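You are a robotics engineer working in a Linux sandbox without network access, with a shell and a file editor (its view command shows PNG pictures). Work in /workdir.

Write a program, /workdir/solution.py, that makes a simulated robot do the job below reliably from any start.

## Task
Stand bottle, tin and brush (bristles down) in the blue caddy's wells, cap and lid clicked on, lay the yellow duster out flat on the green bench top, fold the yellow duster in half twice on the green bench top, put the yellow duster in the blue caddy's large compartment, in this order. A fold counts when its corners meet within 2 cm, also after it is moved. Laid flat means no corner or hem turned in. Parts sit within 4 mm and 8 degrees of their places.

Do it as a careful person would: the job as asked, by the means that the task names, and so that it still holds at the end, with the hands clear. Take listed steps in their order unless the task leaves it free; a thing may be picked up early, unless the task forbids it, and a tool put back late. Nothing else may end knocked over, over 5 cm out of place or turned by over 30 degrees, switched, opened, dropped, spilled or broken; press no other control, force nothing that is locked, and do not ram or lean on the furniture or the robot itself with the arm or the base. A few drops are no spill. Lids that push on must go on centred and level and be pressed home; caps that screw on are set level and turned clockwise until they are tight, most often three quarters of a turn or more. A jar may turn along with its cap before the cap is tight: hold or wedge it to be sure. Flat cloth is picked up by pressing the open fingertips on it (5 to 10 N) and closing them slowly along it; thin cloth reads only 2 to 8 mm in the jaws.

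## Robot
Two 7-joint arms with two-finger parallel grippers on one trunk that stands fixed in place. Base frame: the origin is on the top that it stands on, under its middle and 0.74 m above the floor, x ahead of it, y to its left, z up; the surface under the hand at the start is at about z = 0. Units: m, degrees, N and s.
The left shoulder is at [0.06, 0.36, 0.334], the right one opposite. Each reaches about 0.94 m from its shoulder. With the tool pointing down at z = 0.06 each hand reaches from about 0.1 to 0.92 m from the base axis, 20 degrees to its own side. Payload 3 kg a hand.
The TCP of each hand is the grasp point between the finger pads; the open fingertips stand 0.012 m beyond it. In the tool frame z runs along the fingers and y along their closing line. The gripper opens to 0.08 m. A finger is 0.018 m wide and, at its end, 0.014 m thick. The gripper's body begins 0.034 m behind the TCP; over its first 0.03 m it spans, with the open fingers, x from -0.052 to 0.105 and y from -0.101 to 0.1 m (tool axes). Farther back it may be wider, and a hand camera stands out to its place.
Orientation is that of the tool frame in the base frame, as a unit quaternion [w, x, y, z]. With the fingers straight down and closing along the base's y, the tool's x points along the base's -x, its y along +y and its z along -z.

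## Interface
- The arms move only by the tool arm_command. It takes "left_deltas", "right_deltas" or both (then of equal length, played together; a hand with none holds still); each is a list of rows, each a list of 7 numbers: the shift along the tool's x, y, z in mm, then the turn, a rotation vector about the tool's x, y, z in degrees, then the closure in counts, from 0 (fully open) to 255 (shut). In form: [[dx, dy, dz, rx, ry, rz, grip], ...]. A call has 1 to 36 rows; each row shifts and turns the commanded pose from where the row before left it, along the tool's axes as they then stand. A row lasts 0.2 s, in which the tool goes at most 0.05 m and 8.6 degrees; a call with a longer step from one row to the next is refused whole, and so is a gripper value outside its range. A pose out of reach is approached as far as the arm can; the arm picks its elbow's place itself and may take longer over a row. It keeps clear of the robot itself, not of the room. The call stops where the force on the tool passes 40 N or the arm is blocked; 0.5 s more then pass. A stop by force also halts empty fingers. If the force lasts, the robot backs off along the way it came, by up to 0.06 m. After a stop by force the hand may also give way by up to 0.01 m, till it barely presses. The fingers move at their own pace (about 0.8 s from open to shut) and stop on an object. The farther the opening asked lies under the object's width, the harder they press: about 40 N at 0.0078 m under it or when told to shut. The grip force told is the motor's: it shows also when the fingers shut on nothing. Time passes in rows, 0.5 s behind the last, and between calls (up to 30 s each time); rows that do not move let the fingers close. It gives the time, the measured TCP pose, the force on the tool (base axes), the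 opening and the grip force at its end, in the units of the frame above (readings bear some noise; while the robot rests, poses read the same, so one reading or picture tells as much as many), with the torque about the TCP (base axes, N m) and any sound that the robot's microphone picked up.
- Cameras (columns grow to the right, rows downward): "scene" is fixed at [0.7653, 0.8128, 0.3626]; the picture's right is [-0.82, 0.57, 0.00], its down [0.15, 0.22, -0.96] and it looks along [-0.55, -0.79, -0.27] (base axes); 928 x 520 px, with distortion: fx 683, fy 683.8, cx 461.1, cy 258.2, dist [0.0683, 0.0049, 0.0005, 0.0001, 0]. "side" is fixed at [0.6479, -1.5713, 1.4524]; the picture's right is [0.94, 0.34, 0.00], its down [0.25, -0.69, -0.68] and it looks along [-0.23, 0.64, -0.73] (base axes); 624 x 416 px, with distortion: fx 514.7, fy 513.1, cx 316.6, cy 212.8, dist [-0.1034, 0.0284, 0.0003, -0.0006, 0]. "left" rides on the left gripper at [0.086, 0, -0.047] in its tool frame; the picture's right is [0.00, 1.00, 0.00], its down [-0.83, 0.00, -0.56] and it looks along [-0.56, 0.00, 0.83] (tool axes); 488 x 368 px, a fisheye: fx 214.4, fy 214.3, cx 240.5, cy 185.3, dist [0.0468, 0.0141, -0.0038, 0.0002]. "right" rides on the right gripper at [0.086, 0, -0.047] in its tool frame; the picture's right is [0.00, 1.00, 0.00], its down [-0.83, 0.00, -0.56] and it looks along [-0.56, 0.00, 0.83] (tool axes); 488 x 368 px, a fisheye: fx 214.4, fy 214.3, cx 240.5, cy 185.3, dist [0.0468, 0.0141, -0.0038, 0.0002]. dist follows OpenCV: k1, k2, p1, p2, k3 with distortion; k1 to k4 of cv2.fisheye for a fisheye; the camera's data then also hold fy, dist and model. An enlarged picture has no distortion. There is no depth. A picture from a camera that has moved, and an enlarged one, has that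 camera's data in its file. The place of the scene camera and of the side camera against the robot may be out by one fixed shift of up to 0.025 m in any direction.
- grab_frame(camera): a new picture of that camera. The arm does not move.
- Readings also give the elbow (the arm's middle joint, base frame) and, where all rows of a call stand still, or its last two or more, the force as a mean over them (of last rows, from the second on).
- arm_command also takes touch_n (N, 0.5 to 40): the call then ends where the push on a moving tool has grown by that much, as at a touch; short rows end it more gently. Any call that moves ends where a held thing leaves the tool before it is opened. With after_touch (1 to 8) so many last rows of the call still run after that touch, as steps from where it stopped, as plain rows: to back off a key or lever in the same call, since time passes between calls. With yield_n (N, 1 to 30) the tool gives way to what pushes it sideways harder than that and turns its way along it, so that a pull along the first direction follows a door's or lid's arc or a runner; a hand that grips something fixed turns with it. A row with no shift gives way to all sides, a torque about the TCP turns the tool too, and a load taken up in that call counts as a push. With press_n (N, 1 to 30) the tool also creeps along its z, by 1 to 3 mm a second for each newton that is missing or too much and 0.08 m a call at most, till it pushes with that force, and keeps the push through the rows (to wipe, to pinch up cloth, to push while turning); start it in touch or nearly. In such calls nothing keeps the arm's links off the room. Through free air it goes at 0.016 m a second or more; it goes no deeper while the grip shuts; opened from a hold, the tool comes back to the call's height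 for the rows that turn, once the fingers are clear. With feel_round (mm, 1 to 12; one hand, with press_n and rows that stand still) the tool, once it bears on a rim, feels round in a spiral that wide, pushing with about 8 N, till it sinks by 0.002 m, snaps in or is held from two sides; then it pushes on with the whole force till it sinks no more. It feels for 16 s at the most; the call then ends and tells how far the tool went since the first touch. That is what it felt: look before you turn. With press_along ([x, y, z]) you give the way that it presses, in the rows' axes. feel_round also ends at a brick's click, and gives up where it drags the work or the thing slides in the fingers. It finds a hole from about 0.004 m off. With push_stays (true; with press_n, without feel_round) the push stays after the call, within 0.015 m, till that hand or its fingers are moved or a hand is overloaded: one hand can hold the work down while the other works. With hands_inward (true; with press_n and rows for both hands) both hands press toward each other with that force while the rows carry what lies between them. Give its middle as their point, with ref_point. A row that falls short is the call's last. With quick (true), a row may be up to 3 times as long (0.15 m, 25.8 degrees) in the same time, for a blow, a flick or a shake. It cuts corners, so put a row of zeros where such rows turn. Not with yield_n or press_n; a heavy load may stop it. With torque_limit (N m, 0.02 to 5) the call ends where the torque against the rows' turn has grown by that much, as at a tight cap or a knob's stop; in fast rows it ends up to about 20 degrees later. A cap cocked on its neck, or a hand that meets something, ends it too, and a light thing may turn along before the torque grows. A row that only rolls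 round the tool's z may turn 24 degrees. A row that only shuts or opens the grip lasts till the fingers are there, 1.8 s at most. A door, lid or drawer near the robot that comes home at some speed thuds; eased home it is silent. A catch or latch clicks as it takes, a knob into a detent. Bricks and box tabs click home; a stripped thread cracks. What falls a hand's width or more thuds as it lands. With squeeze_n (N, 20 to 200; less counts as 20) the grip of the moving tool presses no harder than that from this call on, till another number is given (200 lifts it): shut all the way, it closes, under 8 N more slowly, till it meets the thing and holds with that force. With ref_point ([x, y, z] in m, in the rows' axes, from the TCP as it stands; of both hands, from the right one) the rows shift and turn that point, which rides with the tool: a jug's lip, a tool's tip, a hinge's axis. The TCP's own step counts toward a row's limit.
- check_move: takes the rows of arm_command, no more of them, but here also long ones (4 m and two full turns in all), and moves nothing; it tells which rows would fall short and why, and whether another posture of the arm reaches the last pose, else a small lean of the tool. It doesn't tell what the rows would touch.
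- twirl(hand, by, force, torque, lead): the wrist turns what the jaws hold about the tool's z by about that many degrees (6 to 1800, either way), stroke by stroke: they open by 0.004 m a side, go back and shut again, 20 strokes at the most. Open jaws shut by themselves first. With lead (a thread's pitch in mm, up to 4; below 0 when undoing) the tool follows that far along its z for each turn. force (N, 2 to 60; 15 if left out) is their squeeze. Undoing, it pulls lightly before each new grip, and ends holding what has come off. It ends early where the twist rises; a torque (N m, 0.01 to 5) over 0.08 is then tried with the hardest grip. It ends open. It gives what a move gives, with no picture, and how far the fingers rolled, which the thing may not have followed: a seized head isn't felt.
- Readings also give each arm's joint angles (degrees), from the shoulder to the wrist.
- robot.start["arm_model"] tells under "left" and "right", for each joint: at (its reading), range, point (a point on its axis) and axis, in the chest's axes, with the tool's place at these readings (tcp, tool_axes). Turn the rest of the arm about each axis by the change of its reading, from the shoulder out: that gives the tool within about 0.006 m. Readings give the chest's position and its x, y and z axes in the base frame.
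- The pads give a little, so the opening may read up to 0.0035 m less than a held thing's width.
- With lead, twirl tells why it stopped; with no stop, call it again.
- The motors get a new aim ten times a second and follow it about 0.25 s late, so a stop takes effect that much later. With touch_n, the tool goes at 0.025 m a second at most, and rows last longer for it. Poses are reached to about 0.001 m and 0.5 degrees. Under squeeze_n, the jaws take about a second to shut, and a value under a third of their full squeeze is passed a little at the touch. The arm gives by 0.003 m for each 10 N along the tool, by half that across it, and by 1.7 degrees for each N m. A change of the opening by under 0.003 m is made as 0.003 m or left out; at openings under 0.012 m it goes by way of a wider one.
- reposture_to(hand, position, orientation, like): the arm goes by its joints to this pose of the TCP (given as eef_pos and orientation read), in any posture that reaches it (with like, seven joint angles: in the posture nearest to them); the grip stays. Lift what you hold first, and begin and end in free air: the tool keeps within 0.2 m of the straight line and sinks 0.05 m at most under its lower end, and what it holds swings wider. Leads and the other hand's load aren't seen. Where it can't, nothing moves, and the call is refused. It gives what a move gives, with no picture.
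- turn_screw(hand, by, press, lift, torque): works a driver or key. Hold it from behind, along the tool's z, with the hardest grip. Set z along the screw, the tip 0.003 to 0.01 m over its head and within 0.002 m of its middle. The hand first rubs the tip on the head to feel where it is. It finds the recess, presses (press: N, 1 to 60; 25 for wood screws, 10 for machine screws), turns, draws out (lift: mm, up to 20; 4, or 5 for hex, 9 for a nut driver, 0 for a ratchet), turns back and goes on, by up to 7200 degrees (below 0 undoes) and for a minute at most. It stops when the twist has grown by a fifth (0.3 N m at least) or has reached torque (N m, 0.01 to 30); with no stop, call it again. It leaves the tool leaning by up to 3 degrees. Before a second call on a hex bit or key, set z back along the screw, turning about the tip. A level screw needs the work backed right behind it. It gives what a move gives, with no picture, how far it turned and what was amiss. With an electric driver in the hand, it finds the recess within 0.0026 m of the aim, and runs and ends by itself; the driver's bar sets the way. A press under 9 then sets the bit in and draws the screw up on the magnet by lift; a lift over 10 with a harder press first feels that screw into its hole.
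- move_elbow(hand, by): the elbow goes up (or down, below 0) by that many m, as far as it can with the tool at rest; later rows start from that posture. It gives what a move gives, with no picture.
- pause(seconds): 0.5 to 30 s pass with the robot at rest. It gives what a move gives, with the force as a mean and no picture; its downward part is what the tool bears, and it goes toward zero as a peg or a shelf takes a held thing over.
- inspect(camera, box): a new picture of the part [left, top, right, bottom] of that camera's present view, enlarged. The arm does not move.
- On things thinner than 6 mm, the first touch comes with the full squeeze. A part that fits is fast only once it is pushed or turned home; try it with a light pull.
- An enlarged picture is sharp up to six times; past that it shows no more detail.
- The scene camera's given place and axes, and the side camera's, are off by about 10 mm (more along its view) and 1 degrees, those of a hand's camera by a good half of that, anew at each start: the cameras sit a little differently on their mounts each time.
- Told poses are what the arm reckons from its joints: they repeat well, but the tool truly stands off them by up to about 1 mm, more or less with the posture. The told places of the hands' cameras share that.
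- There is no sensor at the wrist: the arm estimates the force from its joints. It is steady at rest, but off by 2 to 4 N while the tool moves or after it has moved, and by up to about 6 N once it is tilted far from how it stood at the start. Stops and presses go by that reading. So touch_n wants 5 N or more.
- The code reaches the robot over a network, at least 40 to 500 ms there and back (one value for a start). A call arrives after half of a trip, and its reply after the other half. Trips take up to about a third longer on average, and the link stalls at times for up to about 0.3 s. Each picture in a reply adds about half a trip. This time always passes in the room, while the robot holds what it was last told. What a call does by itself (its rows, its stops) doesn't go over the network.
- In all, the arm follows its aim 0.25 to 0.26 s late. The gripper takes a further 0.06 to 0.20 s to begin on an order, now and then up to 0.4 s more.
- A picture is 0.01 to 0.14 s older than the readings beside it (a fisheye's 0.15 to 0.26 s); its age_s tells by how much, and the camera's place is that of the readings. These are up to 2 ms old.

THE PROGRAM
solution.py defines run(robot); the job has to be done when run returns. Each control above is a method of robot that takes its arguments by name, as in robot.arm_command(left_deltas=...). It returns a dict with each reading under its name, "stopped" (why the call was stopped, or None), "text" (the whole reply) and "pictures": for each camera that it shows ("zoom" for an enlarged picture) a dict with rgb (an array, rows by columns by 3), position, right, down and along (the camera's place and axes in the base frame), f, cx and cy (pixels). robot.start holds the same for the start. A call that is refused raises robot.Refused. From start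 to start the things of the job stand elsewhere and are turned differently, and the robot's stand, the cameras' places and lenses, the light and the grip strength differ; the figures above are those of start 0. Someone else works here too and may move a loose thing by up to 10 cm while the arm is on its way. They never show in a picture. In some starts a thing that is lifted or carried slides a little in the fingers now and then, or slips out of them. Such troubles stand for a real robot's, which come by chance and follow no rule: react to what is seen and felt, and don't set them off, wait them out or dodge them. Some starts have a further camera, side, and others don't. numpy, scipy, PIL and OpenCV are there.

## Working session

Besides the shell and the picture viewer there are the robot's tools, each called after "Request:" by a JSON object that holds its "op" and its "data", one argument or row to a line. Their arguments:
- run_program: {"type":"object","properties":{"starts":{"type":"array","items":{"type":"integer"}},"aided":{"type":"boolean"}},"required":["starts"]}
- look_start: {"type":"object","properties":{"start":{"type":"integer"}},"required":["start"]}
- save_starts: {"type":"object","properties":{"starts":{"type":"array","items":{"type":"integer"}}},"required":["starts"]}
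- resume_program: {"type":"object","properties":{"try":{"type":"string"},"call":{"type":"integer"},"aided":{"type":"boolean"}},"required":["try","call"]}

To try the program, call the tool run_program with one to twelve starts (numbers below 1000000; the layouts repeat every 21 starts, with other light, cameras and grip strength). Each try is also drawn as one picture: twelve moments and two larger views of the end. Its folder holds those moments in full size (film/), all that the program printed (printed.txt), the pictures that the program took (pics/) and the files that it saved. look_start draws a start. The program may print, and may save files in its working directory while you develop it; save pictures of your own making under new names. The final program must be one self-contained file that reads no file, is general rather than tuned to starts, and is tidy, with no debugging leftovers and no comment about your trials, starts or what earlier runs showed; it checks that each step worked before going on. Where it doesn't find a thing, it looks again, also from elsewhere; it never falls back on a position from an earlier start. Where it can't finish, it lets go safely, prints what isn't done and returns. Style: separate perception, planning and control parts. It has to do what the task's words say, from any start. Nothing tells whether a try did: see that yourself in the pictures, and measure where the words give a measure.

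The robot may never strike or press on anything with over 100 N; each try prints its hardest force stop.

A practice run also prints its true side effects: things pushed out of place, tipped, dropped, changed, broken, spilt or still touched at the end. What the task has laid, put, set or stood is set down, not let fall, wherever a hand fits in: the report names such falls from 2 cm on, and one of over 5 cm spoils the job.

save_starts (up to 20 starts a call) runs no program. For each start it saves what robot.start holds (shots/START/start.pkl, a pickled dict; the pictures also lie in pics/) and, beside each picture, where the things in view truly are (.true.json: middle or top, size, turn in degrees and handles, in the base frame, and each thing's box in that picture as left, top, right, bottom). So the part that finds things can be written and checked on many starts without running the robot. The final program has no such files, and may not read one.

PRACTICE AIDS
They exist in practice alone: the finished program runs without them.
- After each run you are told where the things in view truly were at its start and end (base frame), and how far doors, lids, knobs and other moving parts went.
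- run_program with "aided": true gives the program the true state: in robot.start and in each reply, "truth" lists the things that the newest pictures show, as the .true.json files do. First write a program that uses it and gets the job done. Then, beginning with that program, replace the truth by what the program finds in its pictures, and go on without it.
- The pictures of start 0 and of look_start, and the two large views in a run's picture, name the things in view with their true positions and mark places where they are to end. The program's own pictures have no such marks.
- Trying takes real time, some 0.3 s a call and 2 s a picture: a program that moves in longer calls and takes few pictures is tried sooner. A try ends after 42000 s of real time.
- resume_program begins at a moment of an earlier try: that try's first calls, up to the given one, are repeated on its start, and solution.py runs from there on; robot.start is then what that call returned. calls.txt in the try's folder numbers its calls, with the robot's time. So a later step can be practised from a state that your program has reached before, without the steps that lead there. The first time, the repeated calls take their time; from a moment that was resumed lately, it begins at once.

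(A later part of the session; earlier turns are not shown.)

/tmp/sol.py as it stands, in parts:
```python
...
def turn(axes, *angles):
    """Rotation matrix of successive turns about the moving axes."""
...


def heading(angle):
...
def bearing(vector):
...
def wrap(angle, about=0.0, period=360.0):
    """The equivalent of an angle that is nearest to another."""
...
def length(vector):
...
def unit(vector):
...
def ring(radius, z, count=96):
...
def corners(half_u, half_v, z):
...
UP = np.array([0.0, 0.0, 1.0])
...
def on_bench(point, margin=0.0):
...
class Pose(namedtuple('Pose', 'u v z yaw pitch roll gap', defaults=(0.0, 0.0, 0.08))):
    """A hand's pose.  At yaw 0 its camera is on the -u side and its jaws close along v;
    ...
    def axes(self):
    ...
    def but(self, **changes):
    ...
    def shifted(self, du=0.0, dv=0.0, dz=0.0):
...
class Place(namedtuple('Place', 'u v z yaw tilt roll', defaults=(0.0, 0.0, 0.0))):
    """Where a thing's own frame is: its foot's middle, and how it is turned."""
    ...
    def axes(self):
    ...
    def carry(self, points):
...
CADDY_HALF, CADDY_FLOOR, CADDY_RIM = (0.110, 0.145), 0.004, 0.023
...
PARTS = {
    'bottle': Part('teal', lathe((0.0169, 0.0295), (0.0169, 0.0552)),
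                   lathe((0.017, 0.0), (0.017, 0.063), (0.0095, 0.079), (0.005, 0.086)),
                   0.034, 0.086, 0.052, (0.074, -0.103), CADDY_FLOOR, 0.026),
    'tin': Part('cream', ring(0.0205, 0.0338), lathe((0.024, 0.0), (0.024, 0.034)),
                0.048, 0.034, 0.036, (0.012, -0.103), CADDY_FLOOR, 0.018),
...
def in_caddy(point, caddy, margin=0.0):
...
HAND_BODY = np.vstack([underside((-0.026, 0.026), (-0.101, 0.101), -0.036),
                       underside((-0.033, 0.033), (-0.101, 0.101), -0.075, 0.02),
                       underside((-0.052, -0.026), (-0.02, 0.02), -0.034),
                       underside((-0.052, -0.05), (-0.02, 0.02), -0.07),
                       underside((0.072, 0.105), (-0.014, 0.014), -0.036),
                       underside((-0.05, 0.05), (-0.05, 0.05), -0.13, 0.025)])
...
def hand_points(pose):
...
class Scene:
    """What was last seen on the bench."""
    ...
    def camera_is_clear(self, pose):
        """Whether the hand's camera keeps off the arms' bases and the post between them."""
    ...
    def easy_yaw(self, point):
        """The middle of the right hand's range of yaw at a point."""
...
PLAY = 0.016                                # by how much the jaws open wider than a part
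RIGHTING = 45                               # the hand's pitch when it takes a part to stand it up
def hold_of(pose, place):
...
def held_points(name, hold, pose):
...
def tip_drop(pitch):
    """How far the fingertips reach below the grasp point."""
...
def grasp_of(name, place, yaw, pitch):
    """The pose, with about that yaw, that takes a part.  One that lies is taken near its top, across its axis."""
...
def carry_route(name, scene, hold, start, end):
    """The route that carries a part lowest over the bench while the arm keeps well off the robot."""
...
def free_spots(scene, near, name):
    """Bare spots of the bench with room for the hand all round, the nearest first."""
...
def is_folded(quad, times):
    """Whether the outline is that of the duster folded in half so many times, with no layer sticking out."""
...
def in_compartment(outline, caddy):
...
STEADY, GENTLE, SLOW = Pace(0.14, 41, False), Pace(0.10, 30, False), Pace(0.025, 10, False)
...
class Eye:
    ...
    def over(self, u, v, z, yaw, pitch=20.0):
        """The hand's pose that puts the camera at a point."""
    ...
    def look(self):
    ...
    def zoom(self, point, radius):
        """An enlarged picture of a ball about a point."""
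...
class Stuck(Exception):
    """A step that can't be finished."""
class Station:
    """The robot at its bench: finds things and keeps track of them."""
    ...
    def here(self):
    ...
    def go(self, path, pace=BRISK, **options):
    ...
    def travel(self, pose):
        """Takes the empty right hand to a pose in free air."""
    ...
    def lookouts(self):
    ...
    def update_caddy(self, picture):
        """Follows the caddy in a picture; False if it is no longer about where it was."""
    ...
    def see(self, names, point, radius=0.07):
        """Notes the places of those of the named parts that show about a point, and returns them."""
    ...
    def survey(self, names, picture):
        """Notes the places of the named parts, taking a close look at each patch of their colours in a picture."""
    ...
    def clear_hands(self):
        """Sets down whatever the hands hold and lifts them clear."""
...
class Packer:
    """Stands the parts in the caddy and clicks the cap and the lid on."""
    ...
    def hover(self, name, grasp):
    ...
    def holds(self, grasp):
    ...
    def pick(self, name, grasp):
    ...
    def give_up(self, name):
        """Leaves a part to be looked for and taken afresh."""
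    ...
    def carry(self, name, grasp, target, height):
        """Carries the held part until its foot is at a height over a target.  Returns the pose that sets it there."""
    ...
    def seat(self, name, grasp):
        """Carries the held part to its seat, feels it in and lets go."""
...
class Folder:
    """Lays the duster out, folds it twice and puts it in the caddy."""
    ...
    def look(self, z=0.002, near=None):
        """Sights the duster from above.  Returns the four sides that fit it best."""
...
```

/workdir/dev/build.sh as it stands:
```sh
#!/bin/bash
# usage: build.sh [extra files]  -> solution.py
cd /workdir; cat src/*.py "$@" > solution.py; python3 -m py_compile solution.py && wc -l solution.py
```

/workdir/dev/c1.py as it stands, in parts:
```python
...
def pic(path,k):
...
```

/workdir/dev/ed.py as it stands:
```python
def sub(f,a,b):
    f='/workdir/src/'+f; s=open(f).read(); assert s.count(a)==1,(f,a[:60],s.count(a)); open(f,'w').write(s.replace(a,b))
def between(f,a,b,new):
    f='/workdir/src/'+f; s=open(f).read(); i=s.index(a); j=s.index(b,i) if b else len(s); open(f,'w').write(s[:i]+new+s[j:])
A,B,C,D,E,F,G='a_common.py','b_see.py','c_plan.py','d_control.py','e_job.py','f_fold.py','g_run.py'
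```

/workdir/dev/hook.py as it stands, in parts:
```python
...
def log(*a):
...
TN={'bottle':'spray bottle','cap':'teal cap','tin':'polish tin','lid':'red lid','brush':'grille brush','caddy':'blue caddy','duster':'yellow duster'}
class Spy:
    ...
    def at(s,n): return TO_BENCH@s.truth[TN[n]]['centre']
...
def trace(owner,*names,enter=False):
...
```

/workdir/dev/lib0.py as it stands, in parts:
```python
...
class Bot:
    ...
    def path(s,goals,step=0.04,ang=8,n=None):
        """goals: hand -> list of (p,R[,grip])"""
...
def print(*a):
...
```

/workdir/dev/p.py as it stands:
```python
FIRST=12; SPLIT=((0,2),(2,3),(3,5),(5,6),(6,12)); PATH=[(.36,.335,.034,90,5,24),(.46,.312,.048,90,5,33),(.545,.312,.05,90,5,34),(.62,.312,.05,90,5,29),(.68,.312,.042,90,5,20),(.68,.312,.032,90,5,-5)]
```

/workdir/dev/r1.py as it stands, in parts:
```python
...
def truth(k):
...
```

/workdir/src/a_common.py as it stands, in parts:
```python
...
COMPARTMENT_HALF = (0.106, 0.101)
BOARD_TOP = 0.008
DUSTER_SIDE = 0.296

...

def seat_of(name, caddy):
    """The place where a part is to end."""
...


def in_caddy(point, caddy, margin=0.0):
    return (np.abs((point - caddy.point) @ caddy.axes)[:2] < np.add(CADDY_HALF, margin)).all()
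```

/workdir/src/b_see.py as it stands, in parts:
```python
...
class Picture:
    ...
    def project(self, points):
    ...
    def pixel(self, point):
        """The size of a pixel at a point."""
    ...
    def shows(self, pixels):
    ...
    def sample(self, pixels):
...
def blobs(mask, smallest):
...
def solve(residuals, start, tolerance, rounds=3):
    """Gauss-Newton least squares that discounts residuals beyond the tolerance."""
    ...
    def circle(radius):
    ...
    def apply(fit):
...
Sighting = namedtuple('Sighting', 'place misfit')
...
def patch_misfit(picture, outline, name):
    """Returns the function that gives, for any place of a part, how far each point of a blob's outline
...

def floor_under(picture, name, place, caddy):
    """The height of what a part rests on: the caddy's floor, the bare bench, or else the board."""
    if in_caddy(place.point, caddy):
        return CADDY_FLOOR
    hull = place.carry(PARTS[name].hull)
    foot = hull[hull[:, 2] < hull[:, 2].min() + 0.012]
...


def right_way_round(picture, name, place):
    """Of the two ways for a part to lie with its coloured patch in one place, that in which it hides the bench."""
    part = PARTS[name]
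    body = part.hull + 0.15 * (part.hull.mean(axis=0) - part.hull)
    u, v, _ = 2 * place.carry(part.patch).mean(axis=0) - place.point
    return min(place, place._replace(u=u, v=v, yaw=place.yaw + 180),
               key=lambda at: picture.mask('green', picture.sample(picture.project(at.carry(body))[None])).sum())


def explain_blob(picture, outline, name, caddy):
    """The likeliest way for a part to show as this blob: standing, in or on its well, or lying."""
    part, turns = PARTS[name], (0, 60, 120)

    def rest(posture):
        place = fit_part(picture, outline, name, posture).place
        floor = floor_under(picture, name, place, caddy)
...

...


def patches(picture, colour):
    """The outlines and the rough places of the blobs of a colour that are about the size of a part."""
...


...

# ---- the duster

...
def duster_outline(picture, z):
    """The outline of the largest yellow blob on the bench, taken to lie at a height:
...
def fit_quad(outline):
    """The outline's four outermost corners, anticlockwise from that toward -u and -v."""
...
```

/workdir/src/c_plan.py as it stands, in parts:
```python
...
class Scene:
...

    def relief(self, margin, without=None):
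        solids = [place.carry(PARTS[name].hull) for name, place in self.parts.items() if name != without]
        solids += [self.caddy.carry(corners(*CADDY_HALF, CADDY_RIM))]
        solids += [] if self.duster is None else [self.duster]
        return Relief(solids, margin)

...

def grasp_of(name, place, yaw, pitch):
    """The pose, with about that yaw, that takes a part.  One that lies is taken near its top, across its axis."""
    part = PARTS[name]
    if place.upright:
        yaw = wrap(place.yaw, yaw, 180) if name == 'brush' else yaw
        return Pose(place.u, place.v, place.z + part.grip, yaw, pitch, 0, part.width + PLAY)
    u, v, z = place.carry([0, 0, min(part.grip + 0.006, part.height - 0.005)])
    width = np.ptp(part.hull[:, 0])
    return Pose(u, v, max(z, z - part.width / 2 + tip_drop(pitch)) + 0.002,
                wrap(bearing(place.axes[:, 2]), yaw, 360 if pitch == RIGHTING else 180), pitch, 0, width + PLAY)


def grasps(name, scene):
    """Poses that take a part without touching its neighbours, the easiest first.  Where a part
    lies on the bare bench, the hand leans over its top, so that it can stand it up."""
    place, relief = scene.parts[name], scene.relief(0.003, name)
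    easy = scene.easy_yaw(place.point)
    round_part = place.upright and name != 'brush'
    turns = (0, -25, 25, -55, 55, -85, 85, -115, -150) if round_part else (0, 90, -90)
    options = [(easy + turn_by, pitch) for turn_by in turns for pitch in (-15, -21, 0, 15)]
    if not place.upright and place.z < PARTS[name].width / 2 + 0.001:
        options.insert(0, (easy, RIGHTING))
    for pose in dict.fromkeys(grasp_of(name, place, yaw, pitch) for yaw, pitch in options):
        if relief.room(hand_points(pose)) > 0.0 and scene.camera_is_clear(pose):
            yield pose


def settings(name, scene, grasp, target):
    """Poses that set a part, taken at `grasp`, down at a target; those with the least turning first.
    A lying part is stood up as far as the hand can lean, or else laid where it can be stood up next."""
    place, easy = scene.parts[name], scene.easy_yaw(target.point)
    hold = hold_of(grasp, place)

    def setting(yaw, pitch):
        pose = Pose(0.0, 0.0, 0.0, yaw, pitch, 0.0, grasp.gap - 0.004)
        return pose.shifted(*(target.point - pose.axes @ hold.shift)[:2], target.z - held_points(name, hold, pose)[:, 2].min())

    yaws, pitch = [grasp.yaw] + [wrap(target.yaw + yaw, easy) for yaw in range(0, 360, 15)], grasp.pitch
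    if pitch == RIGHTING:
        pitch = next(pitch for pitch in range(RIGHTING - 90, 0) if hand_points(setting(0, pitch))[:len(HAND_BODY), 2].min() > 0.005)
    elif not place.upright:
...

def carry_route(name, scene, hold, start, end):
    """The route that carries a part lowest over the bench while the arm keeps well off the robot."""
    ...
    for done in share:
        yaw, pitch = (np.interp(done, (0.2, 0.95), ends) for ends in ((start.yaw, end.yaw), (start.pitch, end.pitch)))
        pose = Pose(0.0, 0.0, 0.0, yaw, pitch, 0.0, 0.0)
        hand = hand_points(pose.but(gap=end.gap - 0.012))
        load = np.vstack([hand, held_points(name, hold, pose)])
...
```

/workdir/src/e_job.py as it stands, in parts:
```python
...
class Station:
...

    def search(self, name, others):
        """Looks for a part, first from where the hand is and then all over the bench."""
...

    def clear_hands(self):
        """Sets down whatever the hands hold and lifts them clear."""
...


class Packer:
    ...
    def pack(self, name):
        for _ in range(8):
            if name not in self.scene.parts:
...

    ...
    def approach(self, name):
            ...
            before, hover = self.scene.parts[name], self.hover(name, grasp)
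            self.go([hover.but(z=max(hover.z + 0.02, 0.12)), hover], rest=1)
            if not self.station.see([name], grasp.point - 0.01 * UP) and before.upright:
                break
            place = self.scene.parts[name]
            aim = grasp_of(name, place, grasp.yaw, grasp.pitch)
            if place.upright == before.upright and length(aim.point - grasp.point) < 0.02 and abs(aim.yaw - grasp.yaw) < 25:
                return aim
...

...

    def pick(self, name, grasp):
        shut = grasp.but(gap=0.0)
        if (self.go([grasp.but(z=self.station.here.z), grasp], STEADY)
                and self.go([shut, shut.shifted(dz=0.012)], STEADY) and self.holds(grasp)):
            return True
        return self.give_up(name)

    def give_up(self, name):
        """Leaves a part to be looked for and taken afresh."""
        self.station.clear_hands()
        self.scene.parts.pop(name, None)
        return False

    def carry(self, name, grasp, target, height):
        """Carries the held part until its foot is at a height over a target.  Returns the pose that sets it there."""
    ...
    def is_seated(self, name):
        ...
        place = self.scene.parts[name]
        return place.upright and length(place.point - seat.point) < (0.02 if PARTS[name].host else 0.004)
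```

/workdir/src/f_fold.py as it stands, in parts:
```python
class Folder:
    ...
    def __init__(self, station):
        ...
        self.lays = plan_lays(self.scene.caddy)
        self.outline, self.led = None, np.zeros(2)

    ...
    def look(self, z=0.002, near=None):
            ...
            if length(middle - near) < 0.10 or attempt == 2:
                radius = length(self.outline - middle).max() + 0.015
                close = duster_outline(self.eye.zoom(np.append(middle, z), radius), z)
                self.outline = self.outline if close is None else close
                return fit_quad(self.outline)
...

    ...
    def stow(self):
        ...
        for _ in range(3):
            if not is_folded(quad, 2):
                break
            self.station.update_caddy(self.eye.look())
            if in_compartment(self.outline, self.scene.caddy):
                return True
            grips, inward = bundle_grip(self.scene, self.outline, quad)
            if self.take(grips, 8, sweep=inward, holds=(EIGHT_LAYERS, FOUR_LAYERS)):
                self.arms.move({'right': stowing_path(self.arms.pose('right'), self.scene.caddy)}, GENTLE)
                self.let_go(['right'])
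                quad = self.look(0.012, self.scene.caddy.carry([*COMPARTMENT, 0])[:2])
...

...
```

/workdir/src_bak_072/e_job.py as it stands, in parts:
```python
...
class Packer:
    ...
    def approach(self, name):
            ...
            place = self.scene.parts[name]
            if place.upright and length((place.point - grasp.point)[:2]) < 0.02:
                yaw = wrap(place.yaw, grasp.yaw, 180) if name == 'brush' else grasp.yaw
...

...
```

```bash
cd /workdir && cat > dev/c2.py <<'EOF'
import sys; sys.path.insert(0,'/workdir/dev')
from c1 import *
import re
for run in sys.argv[1:]:
    k=int(run.split('start')[1]); rels=[l.split('REL')[1].strip()[:90] for l in open(run+'/log.txt') if 'REL' in l]
    print(run,rels[0] if rels else '', '...', rels[-1] if rels else '')
    for f in sorted(glob.glob(run+'/pics/*zoom.png')):
        try:
            p=pic(f,k)
            if p.axes[2,2]>-.8: continue
            o=duster_outline(p,.009)
            if o is None: continue
            q=fit_quad(o)
            if q.sides.max()<.18 and q.sides.min()>.12: print('   ',f[-12:],(1000*q.sides).round(),'z',p.origin[2].round(2),'u',q.corners[0].round(2),'stagger',round(1000*stagger(p,o,q),1))
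        except Exception as e: print(f,e)
EOF
python3 dev/c2.py runs/057_start10 runs/059_start10 runs/061_start13 runs/068_start15 runs/069_start10 runs/071_start10 runs/072_start1[67] runs/076_start4 runs/078_start4 runs/089_start4 runs/090_start4
```

```text
runs/057_start10 [[3, -3, -3, 3], [-3, -1, 4, 1], [7, 1, -4, -4]] at [0.162 0.194 0.006] max3 14 max2 9 ... [[17, -6, -7, -4], [-6, 4, 2, 0], [7, 5, -5, -6]] at [0.546 0.214 0.012] max3 28 max2 25
    089_zoom.png [150. 147. 145. 144.] z 0.4 u [0.16 0.19] stagger 5.5
    105_zoom.png [155. 138. 144. 144.] z 0.4 u [0.54 0.22] stagger 20.5
runs/059_start10 [[3, -3, -3, 3], [-3, -1, 4, 1], [7, 1, -4, -4]] at [0.162 0.194 0.006] max3 14 max2 9 ... [[6, -4, -4, 2], [-2, 0, 2, 0], [10, 3, -6, -6]] at [0.558 0.208 0.012] max3 18 max2 11
    091_zoom.png [150. 147. 145. 145.] z 0.4 u [0.16 0.19] stagger 5.5
    113_zoom.png [145. 144. 142. 148.] z 0.4 u [0.55 0.21] stagger 8.0
runs/061_start13 [[-6, -8, -1, 15], [3, -6, -8, 11], [7, 6, -7, -7]] at [0.17  0.201 0.008] max3 32 max2 29 ... [[10, -5, -4, -1], [4, 0, -4, 0], [6, 8, -6, -7]] at [0.549 0.214 0.012] max3 20 max2 16
    104_zoom.png [144. 150. 144. 144.] z 0.39 u [0.16 0.19] stagger 5.0
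    120_zoom.png [146. 146. 142. 146.] z 0.39 u [0.54 0.21] stagger 16.5
runs/068_start15 [[0, -5, 7, -2], [-6, 3, 6, -2], [-1, 3, 3, -3]] at [0.18  0.198 0.006] max3 14 max2 14 ... [[-6, -6, 17, -5], [-2, 7, -5, -1], [-1, 2, 5, -4]] at [0.531 0.23  0.01 ] max3 26 max2 26
    102_zoom.png [138. 147. 142. 149.] z 0.4 u [0.18 0.2 ] stagger 8.5
    118_zoom.png [144. 147. 144. 146.] z 0.4 u [0.53 0.23] stagger 21.0
runs/069_start10 [[3, -3, -3, 3], [-3, -1, 4, 1], [7, 1, -4, -4]] at [0.162 0.194 0.006] max3 14 max2 9 ... [[3, -4, -2, 3], [-3, -1, 3, 1], [8, 1, -4, -4]] at [0.157 0.193 0.006] max3 14 max2 8
    093_zoom.png [150. 147. 144. 145.] z 0.4 u [0.16 0.19] stagger 5.5
    111_zoom.png [150. 144. 145. 145.] z 0.4 u [0.15 0.19] stagger 5.5
runs/071_start10 [[3, -3, -3, 3], [-3, -1, 4, 1], [7, 1, -4, -4]] at [0.162 0.194 0.006] max3 14 max2 9 ... [[6, -4, -3, 1], [-2, 2, 2, -2], [9, 1, -5, -5]] at [0.532 0.237 0.011] max3 17 max2 10
    093_zoom.png [150. 148. 144. 144.] z 0.4 u [0.16 0.19] stagger 5.5
    110_zoom.png [152. 143. 144. 145.] z 0.4 u [0.53 0.24] stagger 8.0
runs/072_start16 [[1, -5, 1, 3], [3, 0, -4, 1], [3, 2, -1, -3]] at [0.171 0.197 0.004] max3 10 max2 9 ... [[9, -5, -3, 0], [0, 3, -2, -1], [1, 3, -1, -3]] at [0.535 0.231 0.01 ] max3 15 max2 14
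    080_zoom.png [146. 148. 145. 147.] z 0.4 u [0.16 0.2 ] stagger 6.0
    096_zoom.png [147. 147. 143. 142.] z 0.4 u [0.53 0.24] stagger 14.0
runs/072_start17 [[1, -3, -2, 4], [0, -2, 2, 0], [6, 6, -5, -6]] at [0.167 0.193 0.007] max3 14 max2 7 ... [[5, -2, -3, 1], [-1, 1, 1, -1], [7, 6, -6, -6]] at [0.534 0.236 0.014] max3 14 max2 8
    098_zoom.png [149. 147. 144. 147.] z 0.4 u [0.16 0.19] stagger 5.0
    113_zoom.png [151. 143. 144. 146.] z 0.4 u [0.53 0.24] stagger 8.5
runs/076_start4 [[-7, -13, -9, 30], [-2, -6, -8, 15], [8, 0, -4, -4]] at [0.18  0.209 0.005] max3 48 max2  ... [[10, -7, -6, 4], [1, 6, 1, -8], [8, 0, -3, -4]] at [0.535 0.234 0.012] max3 20 max2 17
    269_zoom.png [147. 148. 144. 142.] z 0.41 u [0.17 0.2 ] stagger 0.0
    282_zoom.png [155. 142. 143. 140.] z 0.41 u [0.53 0.23] stagger 14.5
runs/078_start4 bench [[5, -3, -7, 6], [-2, -3, 7, -1], [2, 1, -3, -2]] at [0.169 0.232 0.005] max3 16 max ... end [[10, -6, -7, 3], [-5, -1, 8, -2], [3, 2, -2, -1]] at [0.538 0.233 0.008] max3 23 max2
    281_zoom.png [150. 148. 146. 143.] z 0.41 u [0.17 0.23] stagger 9.5
    301_zoom.png [154. 143. 142. 147.] z 0.41 u [0.53 0.23] stagger 17.5
runs/089_start4 bench [[5, -3, -7, 6], [-2, -3, 7, -1], [2, 1, -3, -2]] at [0.169 0.232 0.005] max3 16 max ... end [[8, -5, -6, 3], [-3, -1, 7, -3], [2, 1, -2, -2]] at [0.537 0.231 0.009] max3 19 max2 
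    282_zoom.png [150. 148. 145. 142.] z 0.41 u [0.17 0.23] stagger 9.5
    298_zoom.png [153. 144. 144. 146.] z 0.31 u [0.53 0.23] stagger 15.5
runs/090_start4 bench [[5, -3, -7, 6], [-2, -3, 7, -1], [2, 1, -3, -2]] at [0.169 0.232 0.005] max3 16 max ... end [[7, -4, -6, 3], [-2, -1, 6, -4], [2, 2, -2, -2]] at [0.543 0.234 0.009] max3 16 max2 
    282_zoom.png [150. 148. 145. 142.] z 0.41 u [0.17 0.23] stagger 9.5
    300_zoom.png [151. 145. 143. 145.] z 0.31 u [0.54 0.23] stagger 13.5
```

```bash
cd /workdir && rm -rf src_bak_090 && cp -r src src_bak_090 && cat > /tmp/e.py <<'EOF'
import sys; sys.path.insert(0,'/workdir/dev')
from ed import *
# ---- stagger check
sub(F,"self.outline, self.led = None, np.zeros(2)","self.picture, self.outline, self.led = None, None, np.zeros(2)")
sub(F,'''                radius = length(self.outline - middle).max() + 0.015
                close = duster_outline(self.eye.zoom(np.append(middle, z), radius), z)
''','''                self.picture = self.eye.zoom(np.append(middle, z), length(self.outline - middle).max() + 0.015)
                close = duster_outline(self.picture, z)
''')
sub(F,'''            if not is_folded(quad, 2):
                break
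            self.station.update_caddy(self.eye.look())
            if in_compartment(self.outline, self.scene.caddy):
                return True
''','''            self.station.update_caddy(self.eye.look())
            stowed = in_compartment(self.outline, self.scene.caddy)
            if not is_folded(quad, 2) or stagger(self.picture, self.outline, quad) > (0.016 if stowed else 0.014):
                break
            if stowed:
                return True
''')

# ---- shapes
sub(A,'''BOARD_TOP = 0.008
''','''BOARD_TOP = 0.008
''')
sub(A,'''def seat_of(name, caddy):''','''# The caddy's floor, its walls and partition, and the rims of its wells.
CADDY_PIECES = [corners(*CADDY_HALF, CADDY_FLOOR),
                *(corners(0.002, CADDY_HALF[1], CADDY_RIM) + (u, 0, 0) for u in (-0.108, 0.108)),
                *(corners(CADDY_HALF[0], 0.002, CADDY_RIM) + (0, v, 0) for v in (-0.143, -0.063, 0.143)),
                *(rim + (*PARTS[name].well, 0) for name, rim in (
                    ('bottle', ring(0.024, 0.026)), ('tin', ring(0.030, 0.018)), ('brush', corners(0.041, 0.017, 0.020))))]


def seat_of(name, caddy):''')
sub(A,'''    return (np.abs((point - caddy.point) @ caddy.axes)[:2] < np.add(CADDY_HALF, margin)).all()
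''','''    return (np.abs((point - caddy.point) @ caddy.axes)[:2] < np.add(CADDY_HALF, margin)).all()


def is_plain(name, place, caddy):
    """Whether a part is in or on its well, or else so far from the caddy that it can't be leaning on it."""
    return (not in_caddy(place.point, caddy, 0.045)
            or place.upright and length((place.point - seat_of(name, caddy).point)[:2]) < 0.012)
''')

# ---- perception
between(B,"def floor_under(","    hull = place.carry",'''def floor_under(picture, name, place, caddy):
    """The height of what a part rests on: the bare bench, or else the board."""
''')
between(B,"def right_way_round(","def explain_blob",'''def right_way_round(picture, name, place):
    """Of the two ways for a part to have its coloured patch in one place, that with its top up,
    or if it lies about level, that in which it hides more of what is under it."""
    part = PARTS[name]
    body = part.hull + 0.15 * (part.hull.mean(axis=0) - part.hull)

    def bared(at):
        colours = picture.sample(picture.project(at.carry(body))[None])
        return (picture.mask('green', colours) | picture.mask('blue', colours)).mean()

    flipped = Place(*2 * place.carry(part.patch).mean(axis=0) - place.point, place.yaw, place.tilt, place.roll + 180)
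    return min(place, flipped, key=bared if abs(place.axes[2, 2]) < 0.35 else lambda at: -at.axes[2, 2])


''')
between(B,"def patches(","# ---- the duster",'''def patches(picture, colour, known=()):
    """The outlines and the rough places of the blobs of a colour that are about the size of a part,
    leaving out what the known (name, place) pairs account for."""
    mask = picture.mask(colour)
    for name, place in known:
        if PARTS[name].colour == colour:
            outline = cv2.convexHull(picture.project(place.carry(PARTS[name].patch)).astype(np.int32))
            cv2.fillConvexPoly(mask, outline, 0)
            cv2.polylines(mask, [outline], True, 0, 3 + int(0.003 / picture.pixel(place.point)))
    for outline in blobs(mask, 12):
        spot = picture.spot(outline, 0.03).mean(axis=0)
        size = 2 * cv2.minEnclosingCircle(outline.astype(np.float32))[1] * picture.pixel(spot)
        if on_bench(spot) and 0.012 < size < 0.13:
            yield outline, spot


def see_parts(picture, names, caddy):
    """The places of those of the named parts that a picture plainly shows."""
    seen = []
    for colour in {PARTS[name].colour for name in names}:
        rivals = [name for name in PARTS if PARTS[name].colour == colour]
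        for outline, spot in patches(picture, colour):
            if picture.shows(outline).all() and np.ptp(outline, axis=0).max() * picture.pixel(spot) > 0.016:
                fits = {name: explain_blob(picture, outline, name, caddy) for name in rivals}
                name = min(fits, key=lambda name: fits[name].misfit)
                place, misfit = fits[name]
                if name in names and misfit < 0.0012 + 0.6 * picture.pixel(spot) and is_plain(name, place, caddy):
                    seen.append((misfit, name, place))
    return {name: place for _, name, place in sorted(seen, reverse=True)}


def meeting_point(views):
    """Where the lines of sight to the blobs of (picture, outline) pairs come nearest, and how far each passes from it."""
    rays = [unit(picture.rays(outline).mean(axis=0)) for picture, outline in views]
    across = np.array([np.eye(3) - np.outer(ray, ray) for ray in rays])
    origins = np.array([picture.origin for picture, _ in views])
    point = np.linalg.lstsq(across.sum(axis=0), np.einsum('nij,nj->i', across, origins), rcond=1e-6)[0]
    return point, length(np.einsum('nij,nj->ni', across, point - origins))


def fit_askew(pictures, name, near, known):
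    """The place of a part that may lean any way and be partly hidden, from pictures taken on several sides, or None."""
    part = PARTS[name]
    views = [(picture, outline) for picture in pictures for outline in islice(
        (outline for outline, spot in patches(picture, part.colour, known) if length(spot - near) < 0.05), 1)]
    while len(views) > 1 and meeting_point(views)[1].max() > 0.012:
        del views[np.argmax(meeting_point(views)[1])]
    if len(views) < 2:
        return None
    misfits, middle = [patch_misfit(picture, outline, name) for picture, outline in views], meeting_point(views)[0]

    def fit_from(axes):
        def place_of(fit):
            turned = Rotation.from_rotvec(fit[3:]) * Rotation.from_matrix(axes)
            return Place(*middle + fit[:3] - turned.apply(part.patch.mean(axis=0)), *turned.as_euler('ZYX', degrees=True))

        def residuals(fit):
            place = place_of(fit)
            outside = np.concatenate([misfit(place)[0] for misfit in misfits])
            return np.r_[np.where(outside > 0, outside, outside / 2), 0.0005 * fit[3:]]

        values = np.zeros(6)
        for tolerance in (0.004, 0.001, 0.0004):
            values = solve(residuals, values, tolerance)
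        return Sighting(place_of(values), np.minimum(np.abs(residuals(values)), 0.002).mean())

    leans = (0, 0), (45, 0), (-45, 0), (0, 45), (0, -45), (0, 90)
    best = min((fit_from(turn('ZYX', yaw, *lean)) for yaw in (0, 60, 120) for lean in leans), key=lambda fit: fit.misfit)
    return right_way_round(views[0][0], name, best.place) if best.misfit < 0.0008 else None


''')

# ---- planning
sub(C,'''    def relief(self, margin, without=None):
        solids = [place.carry(PARTS[name].hull) for name, place in self.parts.items() if name != without]
        solids += [self.caddy.carry(corners(*CADDY_HALF, CADDY_RIM))]
''','''    def relief(self, margin, without=None, hollow=False):
        solids = [place.carry(PARTS[name].hull) for name, place in self.parts.items() if name != without]
        solids += [self.caddy.carry(piece) for piece in (CADDY_PIECES if hollow else [corners(*CADDY_HALF, CADDY_RIM)])]
''')
between(C,"def grasp_of(","def carry_route(",'''def grasp_of(name, place, yaw, pitch):
    """The pose, with about that yaw, that takes a part.  One that lies is taken near its top, across its axis."""
    part = PARTS[name]
    if place.upright:
        yaw = wrap(place.yaw, yaw, 180) if name == 'brush' else yaw
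        return Pose(place.u, place.v, place.z + part.grip, yaw, pitch, 0, part.width + PLAY)
    u, v, z = place.carry([0, 0, min(part.grip + 0.006, part.height - 0.005)])
    return Pose(u, v, max(z, tip_drop(pitch)) + 0.002, wrap(bearing(place.axes[:, 2]), yaw), pitch, 0, np.ptp(part.hull[:, 0]) + PLAY)


def grasps(name, scene):
    """Poses that take a part without touching its neighbours, the easiest first.  Where a part
    lies on the bare bench, the hand leans over its top, so that it can stand it up."""
    place, relief = scene.parts[name], scene.relief(0.003, name)
    easy, options = scene.easy_yaw(place.point), []
    if place.upright:
        turns = (0, 90, -90) if name == 'brush' else (0, -25, 25, -55, 55, -85, 85, -115, -150)
        options = [(easy + turn_by, pitch) for turn_by in turns for pitch in (-15, -21, 0, 15)]
    elif abs(place.axes[2, 2]) < 0.15 and place.z < PARTS[name].width / 2 + 0.003:
        options = [(easy, RIGHTING)]
    for pose in dict.fromkeys(grasp_of(name, place, yaw, pitch) for yaw, pitch in options):
        if relief.room(hand_points(pose)) > 0.0 and scene.camera_is_clear(pose):
            yield pose
    if not place.upright:
        yield from filter(scene.camera_is_clear, askew_grasps(name, scene))


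def askew_grasps(name, scene):
    """Poses that take a part however it leans, the best first: with the jaws about square
    to its sides or to its faces, and as deep as the things around it let them go."""
    part, place = PARTS[name], scene.parts[name]
    for_fingers, for_body = scene.relief(0.001, name, hollow=True), scene.relief(0.003)
    easy, options = scene.easy_yaw(place.point), []
    for turn_by, pitch, roll in product(range(-150, 121, 10), (-15, 0, 15), (0, -15, 15, -30, 30)):
        pose = Pose(0.0, 0.0, 0.0, easy + turn_by, pitch, roll)
        line = np.abs(pose.axes[:, 1] @ place.axes)
        square, width, height = max((line[1] if name == 'brush' else length(line[:2]), part.width, min(part.grip, 0.7 * part.height)),
                                    (line[2] if part.height < 0.04 else 0.0, part.height, part.height / 2))
        slant = np.degrees(np.arccos(min(square, 1.0)))
        if slant < 25:
            body, fingers = np.split(hand_points(pose.but(gap=width + PLAY)), [len(HAND_BODY)])
            for aside, back in product((0.0, -0.005, 0.005), (0.0, 0.004, 0.008)):
                point = place.carry([0, 0, height]) + pose.axes @ (aside, 0, -back)
                room = min(for_body.room(body + point) - 0.002, for_fingers.room(fingers + point) - 0.001, 0.0)
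                cost = slant / 4 + abs(roll) / 15 + abs(pitch + 10) / 30 + abs(turn_by) / 90 + 400 * (abs(aside) + back) - 3000 * room
                options.append((cost, pose.shifted(*point).but(gap=width + PLAY)))
    return [pose for _, pose in sorted(options)]


def settings(name, scene, grasp, target):
    """Poses that set a part, taken at `grasp`, down at a target; those with the least turning first.  A part that
    leans or lies is stood up if the hand can lean far enough for that, or else laid where it can be stood up next."""
    part, place, easy = PARTS[name], scene.parts[name], scene.easy_yaw(target.point)
    hold = hold_of(grasp, place)

    def setting(yaw, pitch, roll):
        pose = Pose(0.0, 0.0, 0.0, yaw, pitch, roll, grasp.gap - 0.004)
        return pose.shifted(*(target.point - pose.axes @ hold.shift)[:2], target.z - held_points(name, hold, pose)[:, 2].min())

    def tilt(lean):
        return np.degrees(np.arccos(min((setting(0, *lean).axes @ hold.axes)[2, 2], 1.0)))

    yaws, lean = [grasp.yaw] + [wrap(target.yaw + yaw, easy) for yaw in range(0, 360, 15)], (grasp.pitch, 0.0)
    if not place.upright:
        leans = [lean for lean in product(range(-RIGHTING, RIGHTING + 1, 3), (0, -30, 30))
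                 if hand_points(setting(0, *lean))[:len(HAND_BODY), 2].min() > 0.005]
        lean = min(leans, key=lambda lean: tilt(lean) + 0.7 * abs(lean[1]))
        if tilt(lean) > 0.8 * bearing((part.height, part.width)):
            yaws, lean = [easy + 45, easy - 135], min(leans, key=lambda lean: abs(tilt(lean) - 90) + abs(lean[0]) / 20 + abs(lean[1]))
    elif name == 'brush':
        yaws = [wrap(grasp.yaw - place.yaw + target.yaw + flip, easy) for flip in (0, 180)]
    relief = scene.relief(0.006, name)
    return sorted((setting(yaw, *lean) for yaw in yaws if abs(yaw - easy) < 140),
                  key=lambda pose: abs(pose.yaw - grasp.yaw)
                  - 1e5 * min(0.0, relief.room(hand_points(pose)[:len(HAND_BODY)]) - 0.009))


''')
sub(C,'''        yaw, pitch = (np.interp(done, (0.2, 0.95), ends) for ends in ((start.yaw, end.yaw), (start.pitch, end.pitch)))
        pose = Pose(0.0, 0.0, 0.0, yaw, pitch, 0.0, 0.0)
''','''        pose = Pose(0.0, 0.0, 0.0, *(np.interp(done, (0.2, 0.95), ends) for ends in zip(start[3:6], end[3:6])), 0.0)
''')

# ---- job
between(E,"    def search(self","    def clear_hands",'''    def study(self, name, picture):
        """Looks from four sides at each patch of a part's colour that the other parts don't account for."""
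        known = [item for item in self.scene.parts.items() if item[0] != name]
        for _, spot in islice(patches(picture, PARTS[name].colour, known), 3):
            toward = (picture.origin - spot)[:2]
            middle = np.maximum(spot[:2] + toward * 0.06 / max(length(toward), 0.2), (0.15, 0.05))
            yaw = self.scene.easy_yaw(np.append(middle, 0))
            views = [self.eye.zoom(spot, 0.08) for angle in (0, 90, 180, 270)
                     if self.travel(self.eye.over(*middle + 0.08 * heading(angle), 0.25, yaw))]
            plain = (see_parts(view, [name], self.scene.caddy).get(name) for view in views)
            place = next(filter(None, plain), None) or fit_askew(views, name, spot, known)
            if place:
                self.scene.parts[name] = place
                return True
        return False

    def search(self, name, others):
        """Looks for a part, first from where the hand is and then all over the bench."""
        for picture in chain([self.eye.look()], self.lookouts()):
            self.update_caddy(picture)
            if name in self.survey([name, *others], picture) or self.study(name, picture):
                return
        raise Stuck(f'the {name} was not found')

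''')
sub(E,'''            self.go([hover.but(z=max(hover.z + 0.02, 0.12)), hover], rest=1)
            if not self.station.see([name], grasp.point - 0.01 * UP) and before.upright:
                break
''','''            self.go([hover.but(z=max(hover.z + 0.02, 0.12)), hover], rest=1)
            if not before.upright:
                return grasp
            if not self.station.see([name], grasp.point - 0.01 * UP):
                break
''')
sub(E,"if place.upright == before.upright and length(","if place.upright and length(")
between(E,"    def pick(self","    def give_up",'''    def pick(self, name, grasp):
        """Lowers the jaws round a part, by feel where it leans on something, and lifts it a little."""
        above = grasp.shifted(*-0.025 * grasp.but(pitch=0).axes[:, 2])
        if self.scene.parts[name].upright:
            arrived = self.go([above.but(z=self.station.here.z), grasp], STEADY)
        else:
            self.go([above.but(z=self.station.here.z), above], STEADY)
            if not self.go(grasp, SLOW, touch_n=8):
                self.go(self.station.here.shifted(dz=0.002))
            arrived = self.station.here.z < grasp.z + 0.012
        shut = self.station.here.but(gap=0.0)
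        return arrived and self.go([shut, shut.shifted(dz=0.012)], STEADY) and self.holds(grasp) or self.give_up(name)

''')
sub(E,"return place.upright and length(place.point - seat.point) <","return place.axes[2, 2] > 0.99 and length(place.point - seat.point) <")
EOF
python3 /tmp/e.py; bash dev/build.sh; grep -nE "T lid|>> pack|>> seat|<< seat" runs/076_start20/log.txt | tail -8; ls runs/076_start20/pics | tail -150 | grep png | tr '\n' ' '
```

```text
1744 solution.py
459:>> seat (., cap, (0.5974, 0.0550, 0.0165, 86.6438, -15, 0, 0.0420))
481:<< seat  True
489:>> pack (., lid)
503:      T lid [-0.0622  0.3097  0.027 ] yaw 130.0 tilt 0
505:>> seat (., lid, (-0.0623, 0.3101, 0.0240, 169.5996, -15, 0, 0.0660))
509:      T lid [0.4822 0.0495 0.047 ] yaw 25.0 tilt 0
512:      T lid [0.5388 0.0976 0.032 ] yaw 12.0 tilt 30
517:<< seat  False
232_zoom.png 233_zoom.png 236_zoom.png 242_right.png 247_right.png 248_zoom.png 251_right.png 252_zoom.png 255_zoom.png 263_right.png 264_zoom.png 266_right.png 267_zoom.png 269_right.png 270_zoom.png 271_zoom.png 274_zoom.png 277_right.png 278_zoom.png 279_zoom.png 281_right.png 282_zoom.png 284_right.png 285_zoom.png 286_zoom.png 289_zoom.png 291_right.png 292_zoom.png 293_zoom.png 295_right.png 296_zoom.png 299_right.png 300_zoom.png 301_zoom.png 302_zoom.png 305_zoom.png 307_right.png 308_zoom.png 309_zoom.png 311_right.png 312_zoom.png 314_right.png 315_zoom.png 316_zoom.png 317_zoom.png 320_zoom.png 323_right.png 324_zoom.png 325_zoom.png 327_right.png 328_zoom.png 330_right.png 331_zoom.png 332_zoom.png 333_zoom.png 336_zoom.png 338_right.png 339_zoom.png 340_zoom.png 342_right.png 343_zoom.png 346_right.png 347_zoom.png 348_zoom.png 351_zoom.png 353_right.png 354_zoom.png 355_zoom.png 357_right.png 358_zoom.png 360_right.png 361_zoom.png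 362_zoom.png 363_zoom.png 366_zoom.png 
```

```bash
cd /workdir && cat > dev/a1.py <<'EOF'
from c1 import *
import time
np.set_printoptions(precision=4,suppress=True)
L=np.array([.5388,.0976,.032]); views=[]
for f in sorted(glob.glob('/workdir/runs/076_start20/pics/*zoom.png')):
    if int(f[-12:-9])<262: continue
    p=pic(f,20)
    if length(np.cross(L-p.origin,p.axes[:,2]))<.02 and all(length(p.origin-q.origin)>.05 for q in views): views.append(p); print(f[-12:],p.origin)
mount,cast,caddy,_=pickle.load(open('/workdir/my/station20.pkl','rb')); caddy=Place(*caddy)
t=time.time(); pl=fit_askew(views,'lid',L,[]); print(time.time()-t,pl,pl.carry([0,0,.00625]),pl.axes[:,2],np.degrees(np.arccos(pl.axes[2,2])))
sc=Scene({'left':np.array([-.212,.297,.334]),'right':np.array([.297,-.212,.334])}); sc.caddy=caddy
sc.parts={n:seat_of(n,caddy) for n in ('bottle','tin','brush','cap')}; sc.parts['lid']=pl
t=time.time(); g=list(islice(grasps('lid',sc),5)); print(time.time()-t)
for x in g: print(np.array(x), sc.relief(.001,'lid',True).room(hand_points(x)))
t=time.time(); s=settings('lid',sc,g[0],Place(*free_spots(sc,L,'lid')[0],0)); print(time.time()-t,np.array(s[0]),(s[0].axes@hold_of(g[0],pl).axes)[:,2])
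tiles=[]
for p in views:
    im=np.clip(p.rgb,0,255).astype(np.uint8).copy()
    for x in p.project(pl.carry(PARTS['lid'].hull)): cv2.circle(im,(int(x[0]),int(x[1])),1,(255,255,0),-1)
    tiles.append(cv2.resize(im,(380,380)))
cv2.imwrite('/workdir/my/m.png',np.hstack(tiles)[...,::-1])
EOF
cd dev && python3 a1.py
```

```text
274_zoom.png [0.5477 0.0141 0.1083]Traceback (most recent call last):
  File "/workdir/dev/a1.py", line 10, in <module>
    t=time.time(); pl=fit_askew(views,'lid',L,[]); print(time.time()-t,pl,pl.carry([0,0,.00625]),pl.axes[:,2],np.degrees(np.arccos(pl.axes[2,2])))
                                                                          ^^^^^^^^
AttributeError: 'NoneType' object has no attribute 'carry'
```

View /workdir/my/m.png

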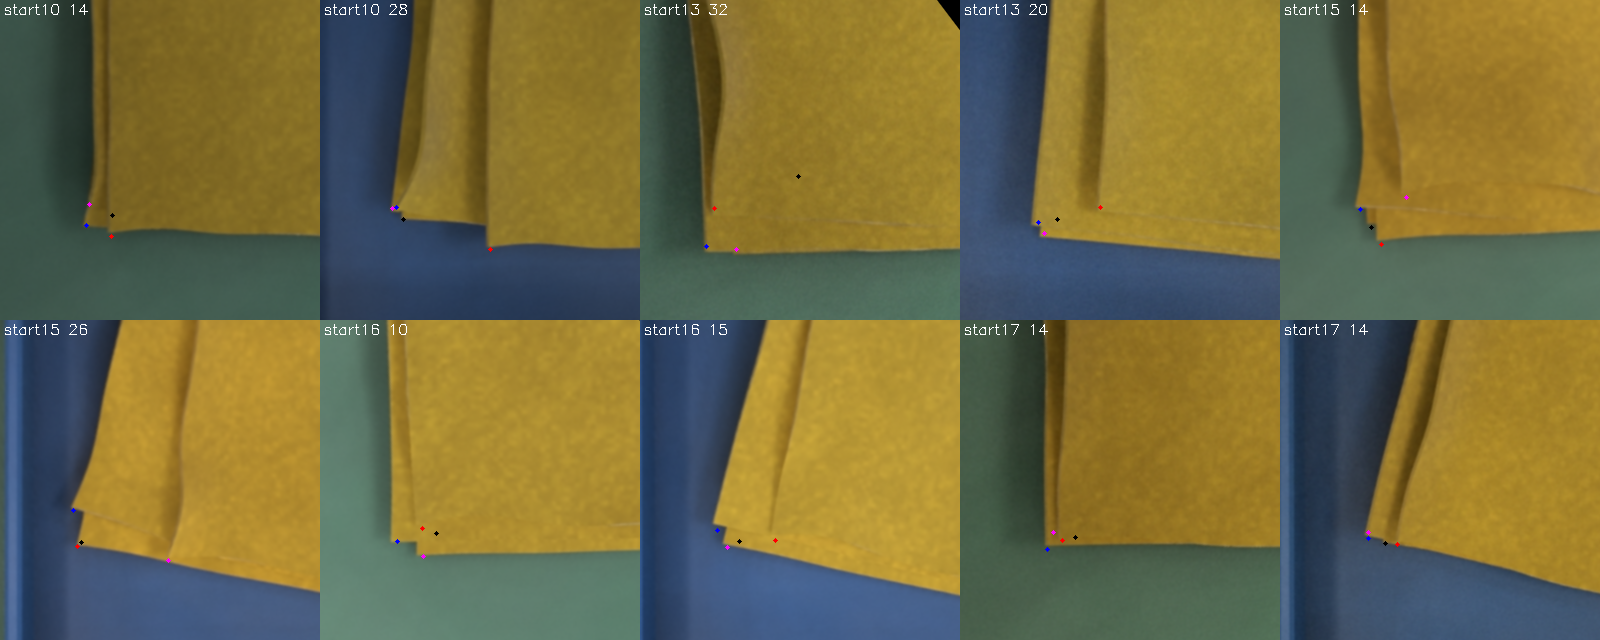

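```bash
cd /workdir/dev && sed -i 's/if length(np.cross(L-p.origin,p.axes\[:,2\]))<.02 and/if (np.abs(p.project(L)-244)<190).all() and (L-p.origin)@p.axes[:,2]>0 and/; s/<262/<240/' a1.py && python3 a1.py
```

```text
264_zoom.png [0.5036 0.0221 0.1818]
267_zoom.png [0.4002 0.2054 0.4142]
274_zoom.png [0.5477 0.0141 0.1083]
0.5058586597442627 Place(u=np.float64(0.538924404155388), v=np.float64(0.09568661960808415), z=np.float64(0.02498562006418991), yaw=np.float64(42.81923343436197), tilt=np.float64(22.35239064809012), roll=np.float64(-21.603424119959982)) [0.539  0.0989 0.0304] [0.0091 0.5104 0.8599] 30.695212596127067
0.23119115829467773
[  0.5389   0.0993   0.0367  86.8231 -15.       0.       0.066 ] 0.0013068001141070748
[ 0.539   0.1003  0.0368 86.8231  0.      0.      0.066 ] 0.0018106638597271789
[ 0.5391  0.1014  0.0367 86.8231 15.      0.      0.066 ] 0.0013068001141070748
[ 0.539   0.1003  0.0368 96.8231  0.      0.      0.066 ] 0.0018106638597271789
[  0.5384   0.1051   0.0341  96.8231 -15.       0.       0.066 ] 0.004843021067431973
0.04705166816711426 [  0.5799  -0.0183   0.0214  86.8231 -24.       0.       0.062 ] [0.0013 0.3698 0.9291]
```

View /workdir/my/m.png

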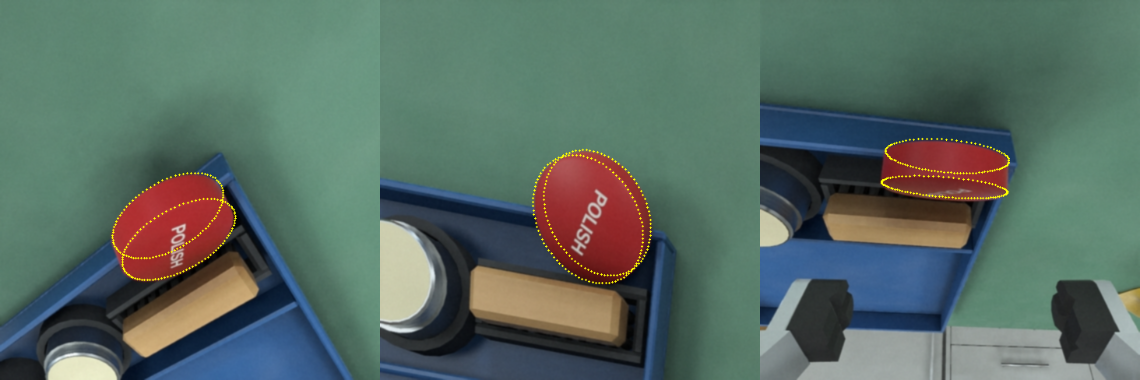

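```bash
cd /workdir && cat > /tmp/e.py <<'EOF'
import sys; sys.path.insert(0,'/workdir/dev')
from ed import *
sub(C,"product(range(-150, 121, 10), (-15, 0, 15), (0, -15, 15, -30, 30))","product(range(-150, 121, 10), (-15, 0, 15, 30), (0, -15, 15, -30, 30))")
sub(C,'''                cost = slant / 4 + abs(roll) / 15 + abs(pitch + 10) / 30 + abs(turn_by) / 90 + 400 * (abs(aside) + back) - 3000 * room
                options.append((cost, pose.shifted(*point).but(gap=width + PLAY)))
''','''                options.append((cost + 400 * (abs(aside) + back) - 3000 * room, pose.shifted(*point).but(gap=width + PLAY)))
''')
sub(C,'''        if slant < 25:
''','''        if slant < 25:
            cost = slant / 4 + abs(roll) / 15 + abs(turn_by) / 90 + 2 * pose.axes[:, 2] @ place.axes[:, 2]
''')
sub(E,"for _ in range(8):","for _ in range(12):")
EOF
python3 /tmp/e.py; cat > dev/x40.py <<'EOF'
_run=run
def run(robot):
    "parts only; each is let go near its well"
    r=Spy(robot); G=globals(); rng=np.random.default_rng(r.k); left=dict(DROPS)
    trace(G,'see_parts','fit_askew'); trace(Packer,'pack','approach','pick','seat','carry','put_by','is_seated','press_home',enter=True); trace(Station,'study',enter=True)
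    fa=G['fit_askew']
    def fa2(views,name,near,known):
        o=fa(views,name,near,known)
        pickle.dump(([p.__dict__ for p in views],name,near,[(n,tuple(p)) for n,p in known],r.truth.get(TN[name])),open('study%d.pkl'%r.n,'wb'))
        if o: log('   ASKEW',name,o.carry([0,0,PARTS[name].height/2]).round(4),'tilt',round(np.degrees(np.arccos(o.axes[2,2]))),'true',r.at(name).round(4),r.truth[TN[name]]['tilt'])
        return o
    G['fit_askew']=fa2
    gr=Station.get_ready
    def gr2(st):
        gr(st); pickle.dump((st.eye.mount,st.eye.cast,tuple(st.scene.caddy),{k:v for k,v in robot.start.items() if k!='truth'}),open('/workdir/my/station%d.pkl'%r.k,'wb'))
    Station.get_ready=gr2
    carry=Packer.carry
    def carry2(s,name,grasp,target,height):
        o=carry(s,name,grasp,target,height)
        if o and height>.02 and left.get(name,0)>0:
            left[name]-=1; d=rng.uniform(.012,.045)*heading(rng.uniform(100,330) if name!='bottle' else rng.uniform(0,360)); log('   DROP',name,d)
            p=s.station.here.shifted(*d); s.go(p,STEADY,rest=1); s.go(p.but(gap=o.gap),rest=2); return None
        return o
    Packer.carry=carry2
    pack=Packer.pack
    def pack2(s,name):
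        try: pack(s,name)
        except Stuck as e: log('STUCK',e); s.station.clear_hands(); s.loose.remove(name)
    Packer.pack=pack2
    Folder.put_away=lambda s:None
    try: _run(r)
    except Exception: log(traceback.format_exc()); print('crash')
EOF
echo "DROPS=dict(bottle=1,tin=1,brush=1,cap=1,lid=1)" > dev/p.py; bash dev/build.sh dev/hook.py dev/p.py dev/x40.py; cat dev/rs.sh
```

```text
1832 solution.py
#!/bin/bash
# rigid summary
cd /workdir; for r in "$@"; do for d in runs/${r}*; do echo == $d $(tail -3 $d/calls.txt | head -1 | cut -c1-40); grep -E "^>> (pack|put_by|press_home)|^<< (pack|seat|pick|approach|is_seated|carry|press_home).*(False)$|^<< (approach|carry) +None|STUCK|STOP|heard|REFUSED|Error|tilt ([1-9][0-9])|fall short" $d/log.txt | grep -v "changed by as much" | sed -e 's/(\., //; s/, (.*//' | cut -c1-100 | tr '\n' '|' ; echo; head -3 $d/printed.txt | cut -c1-200; done; done
```

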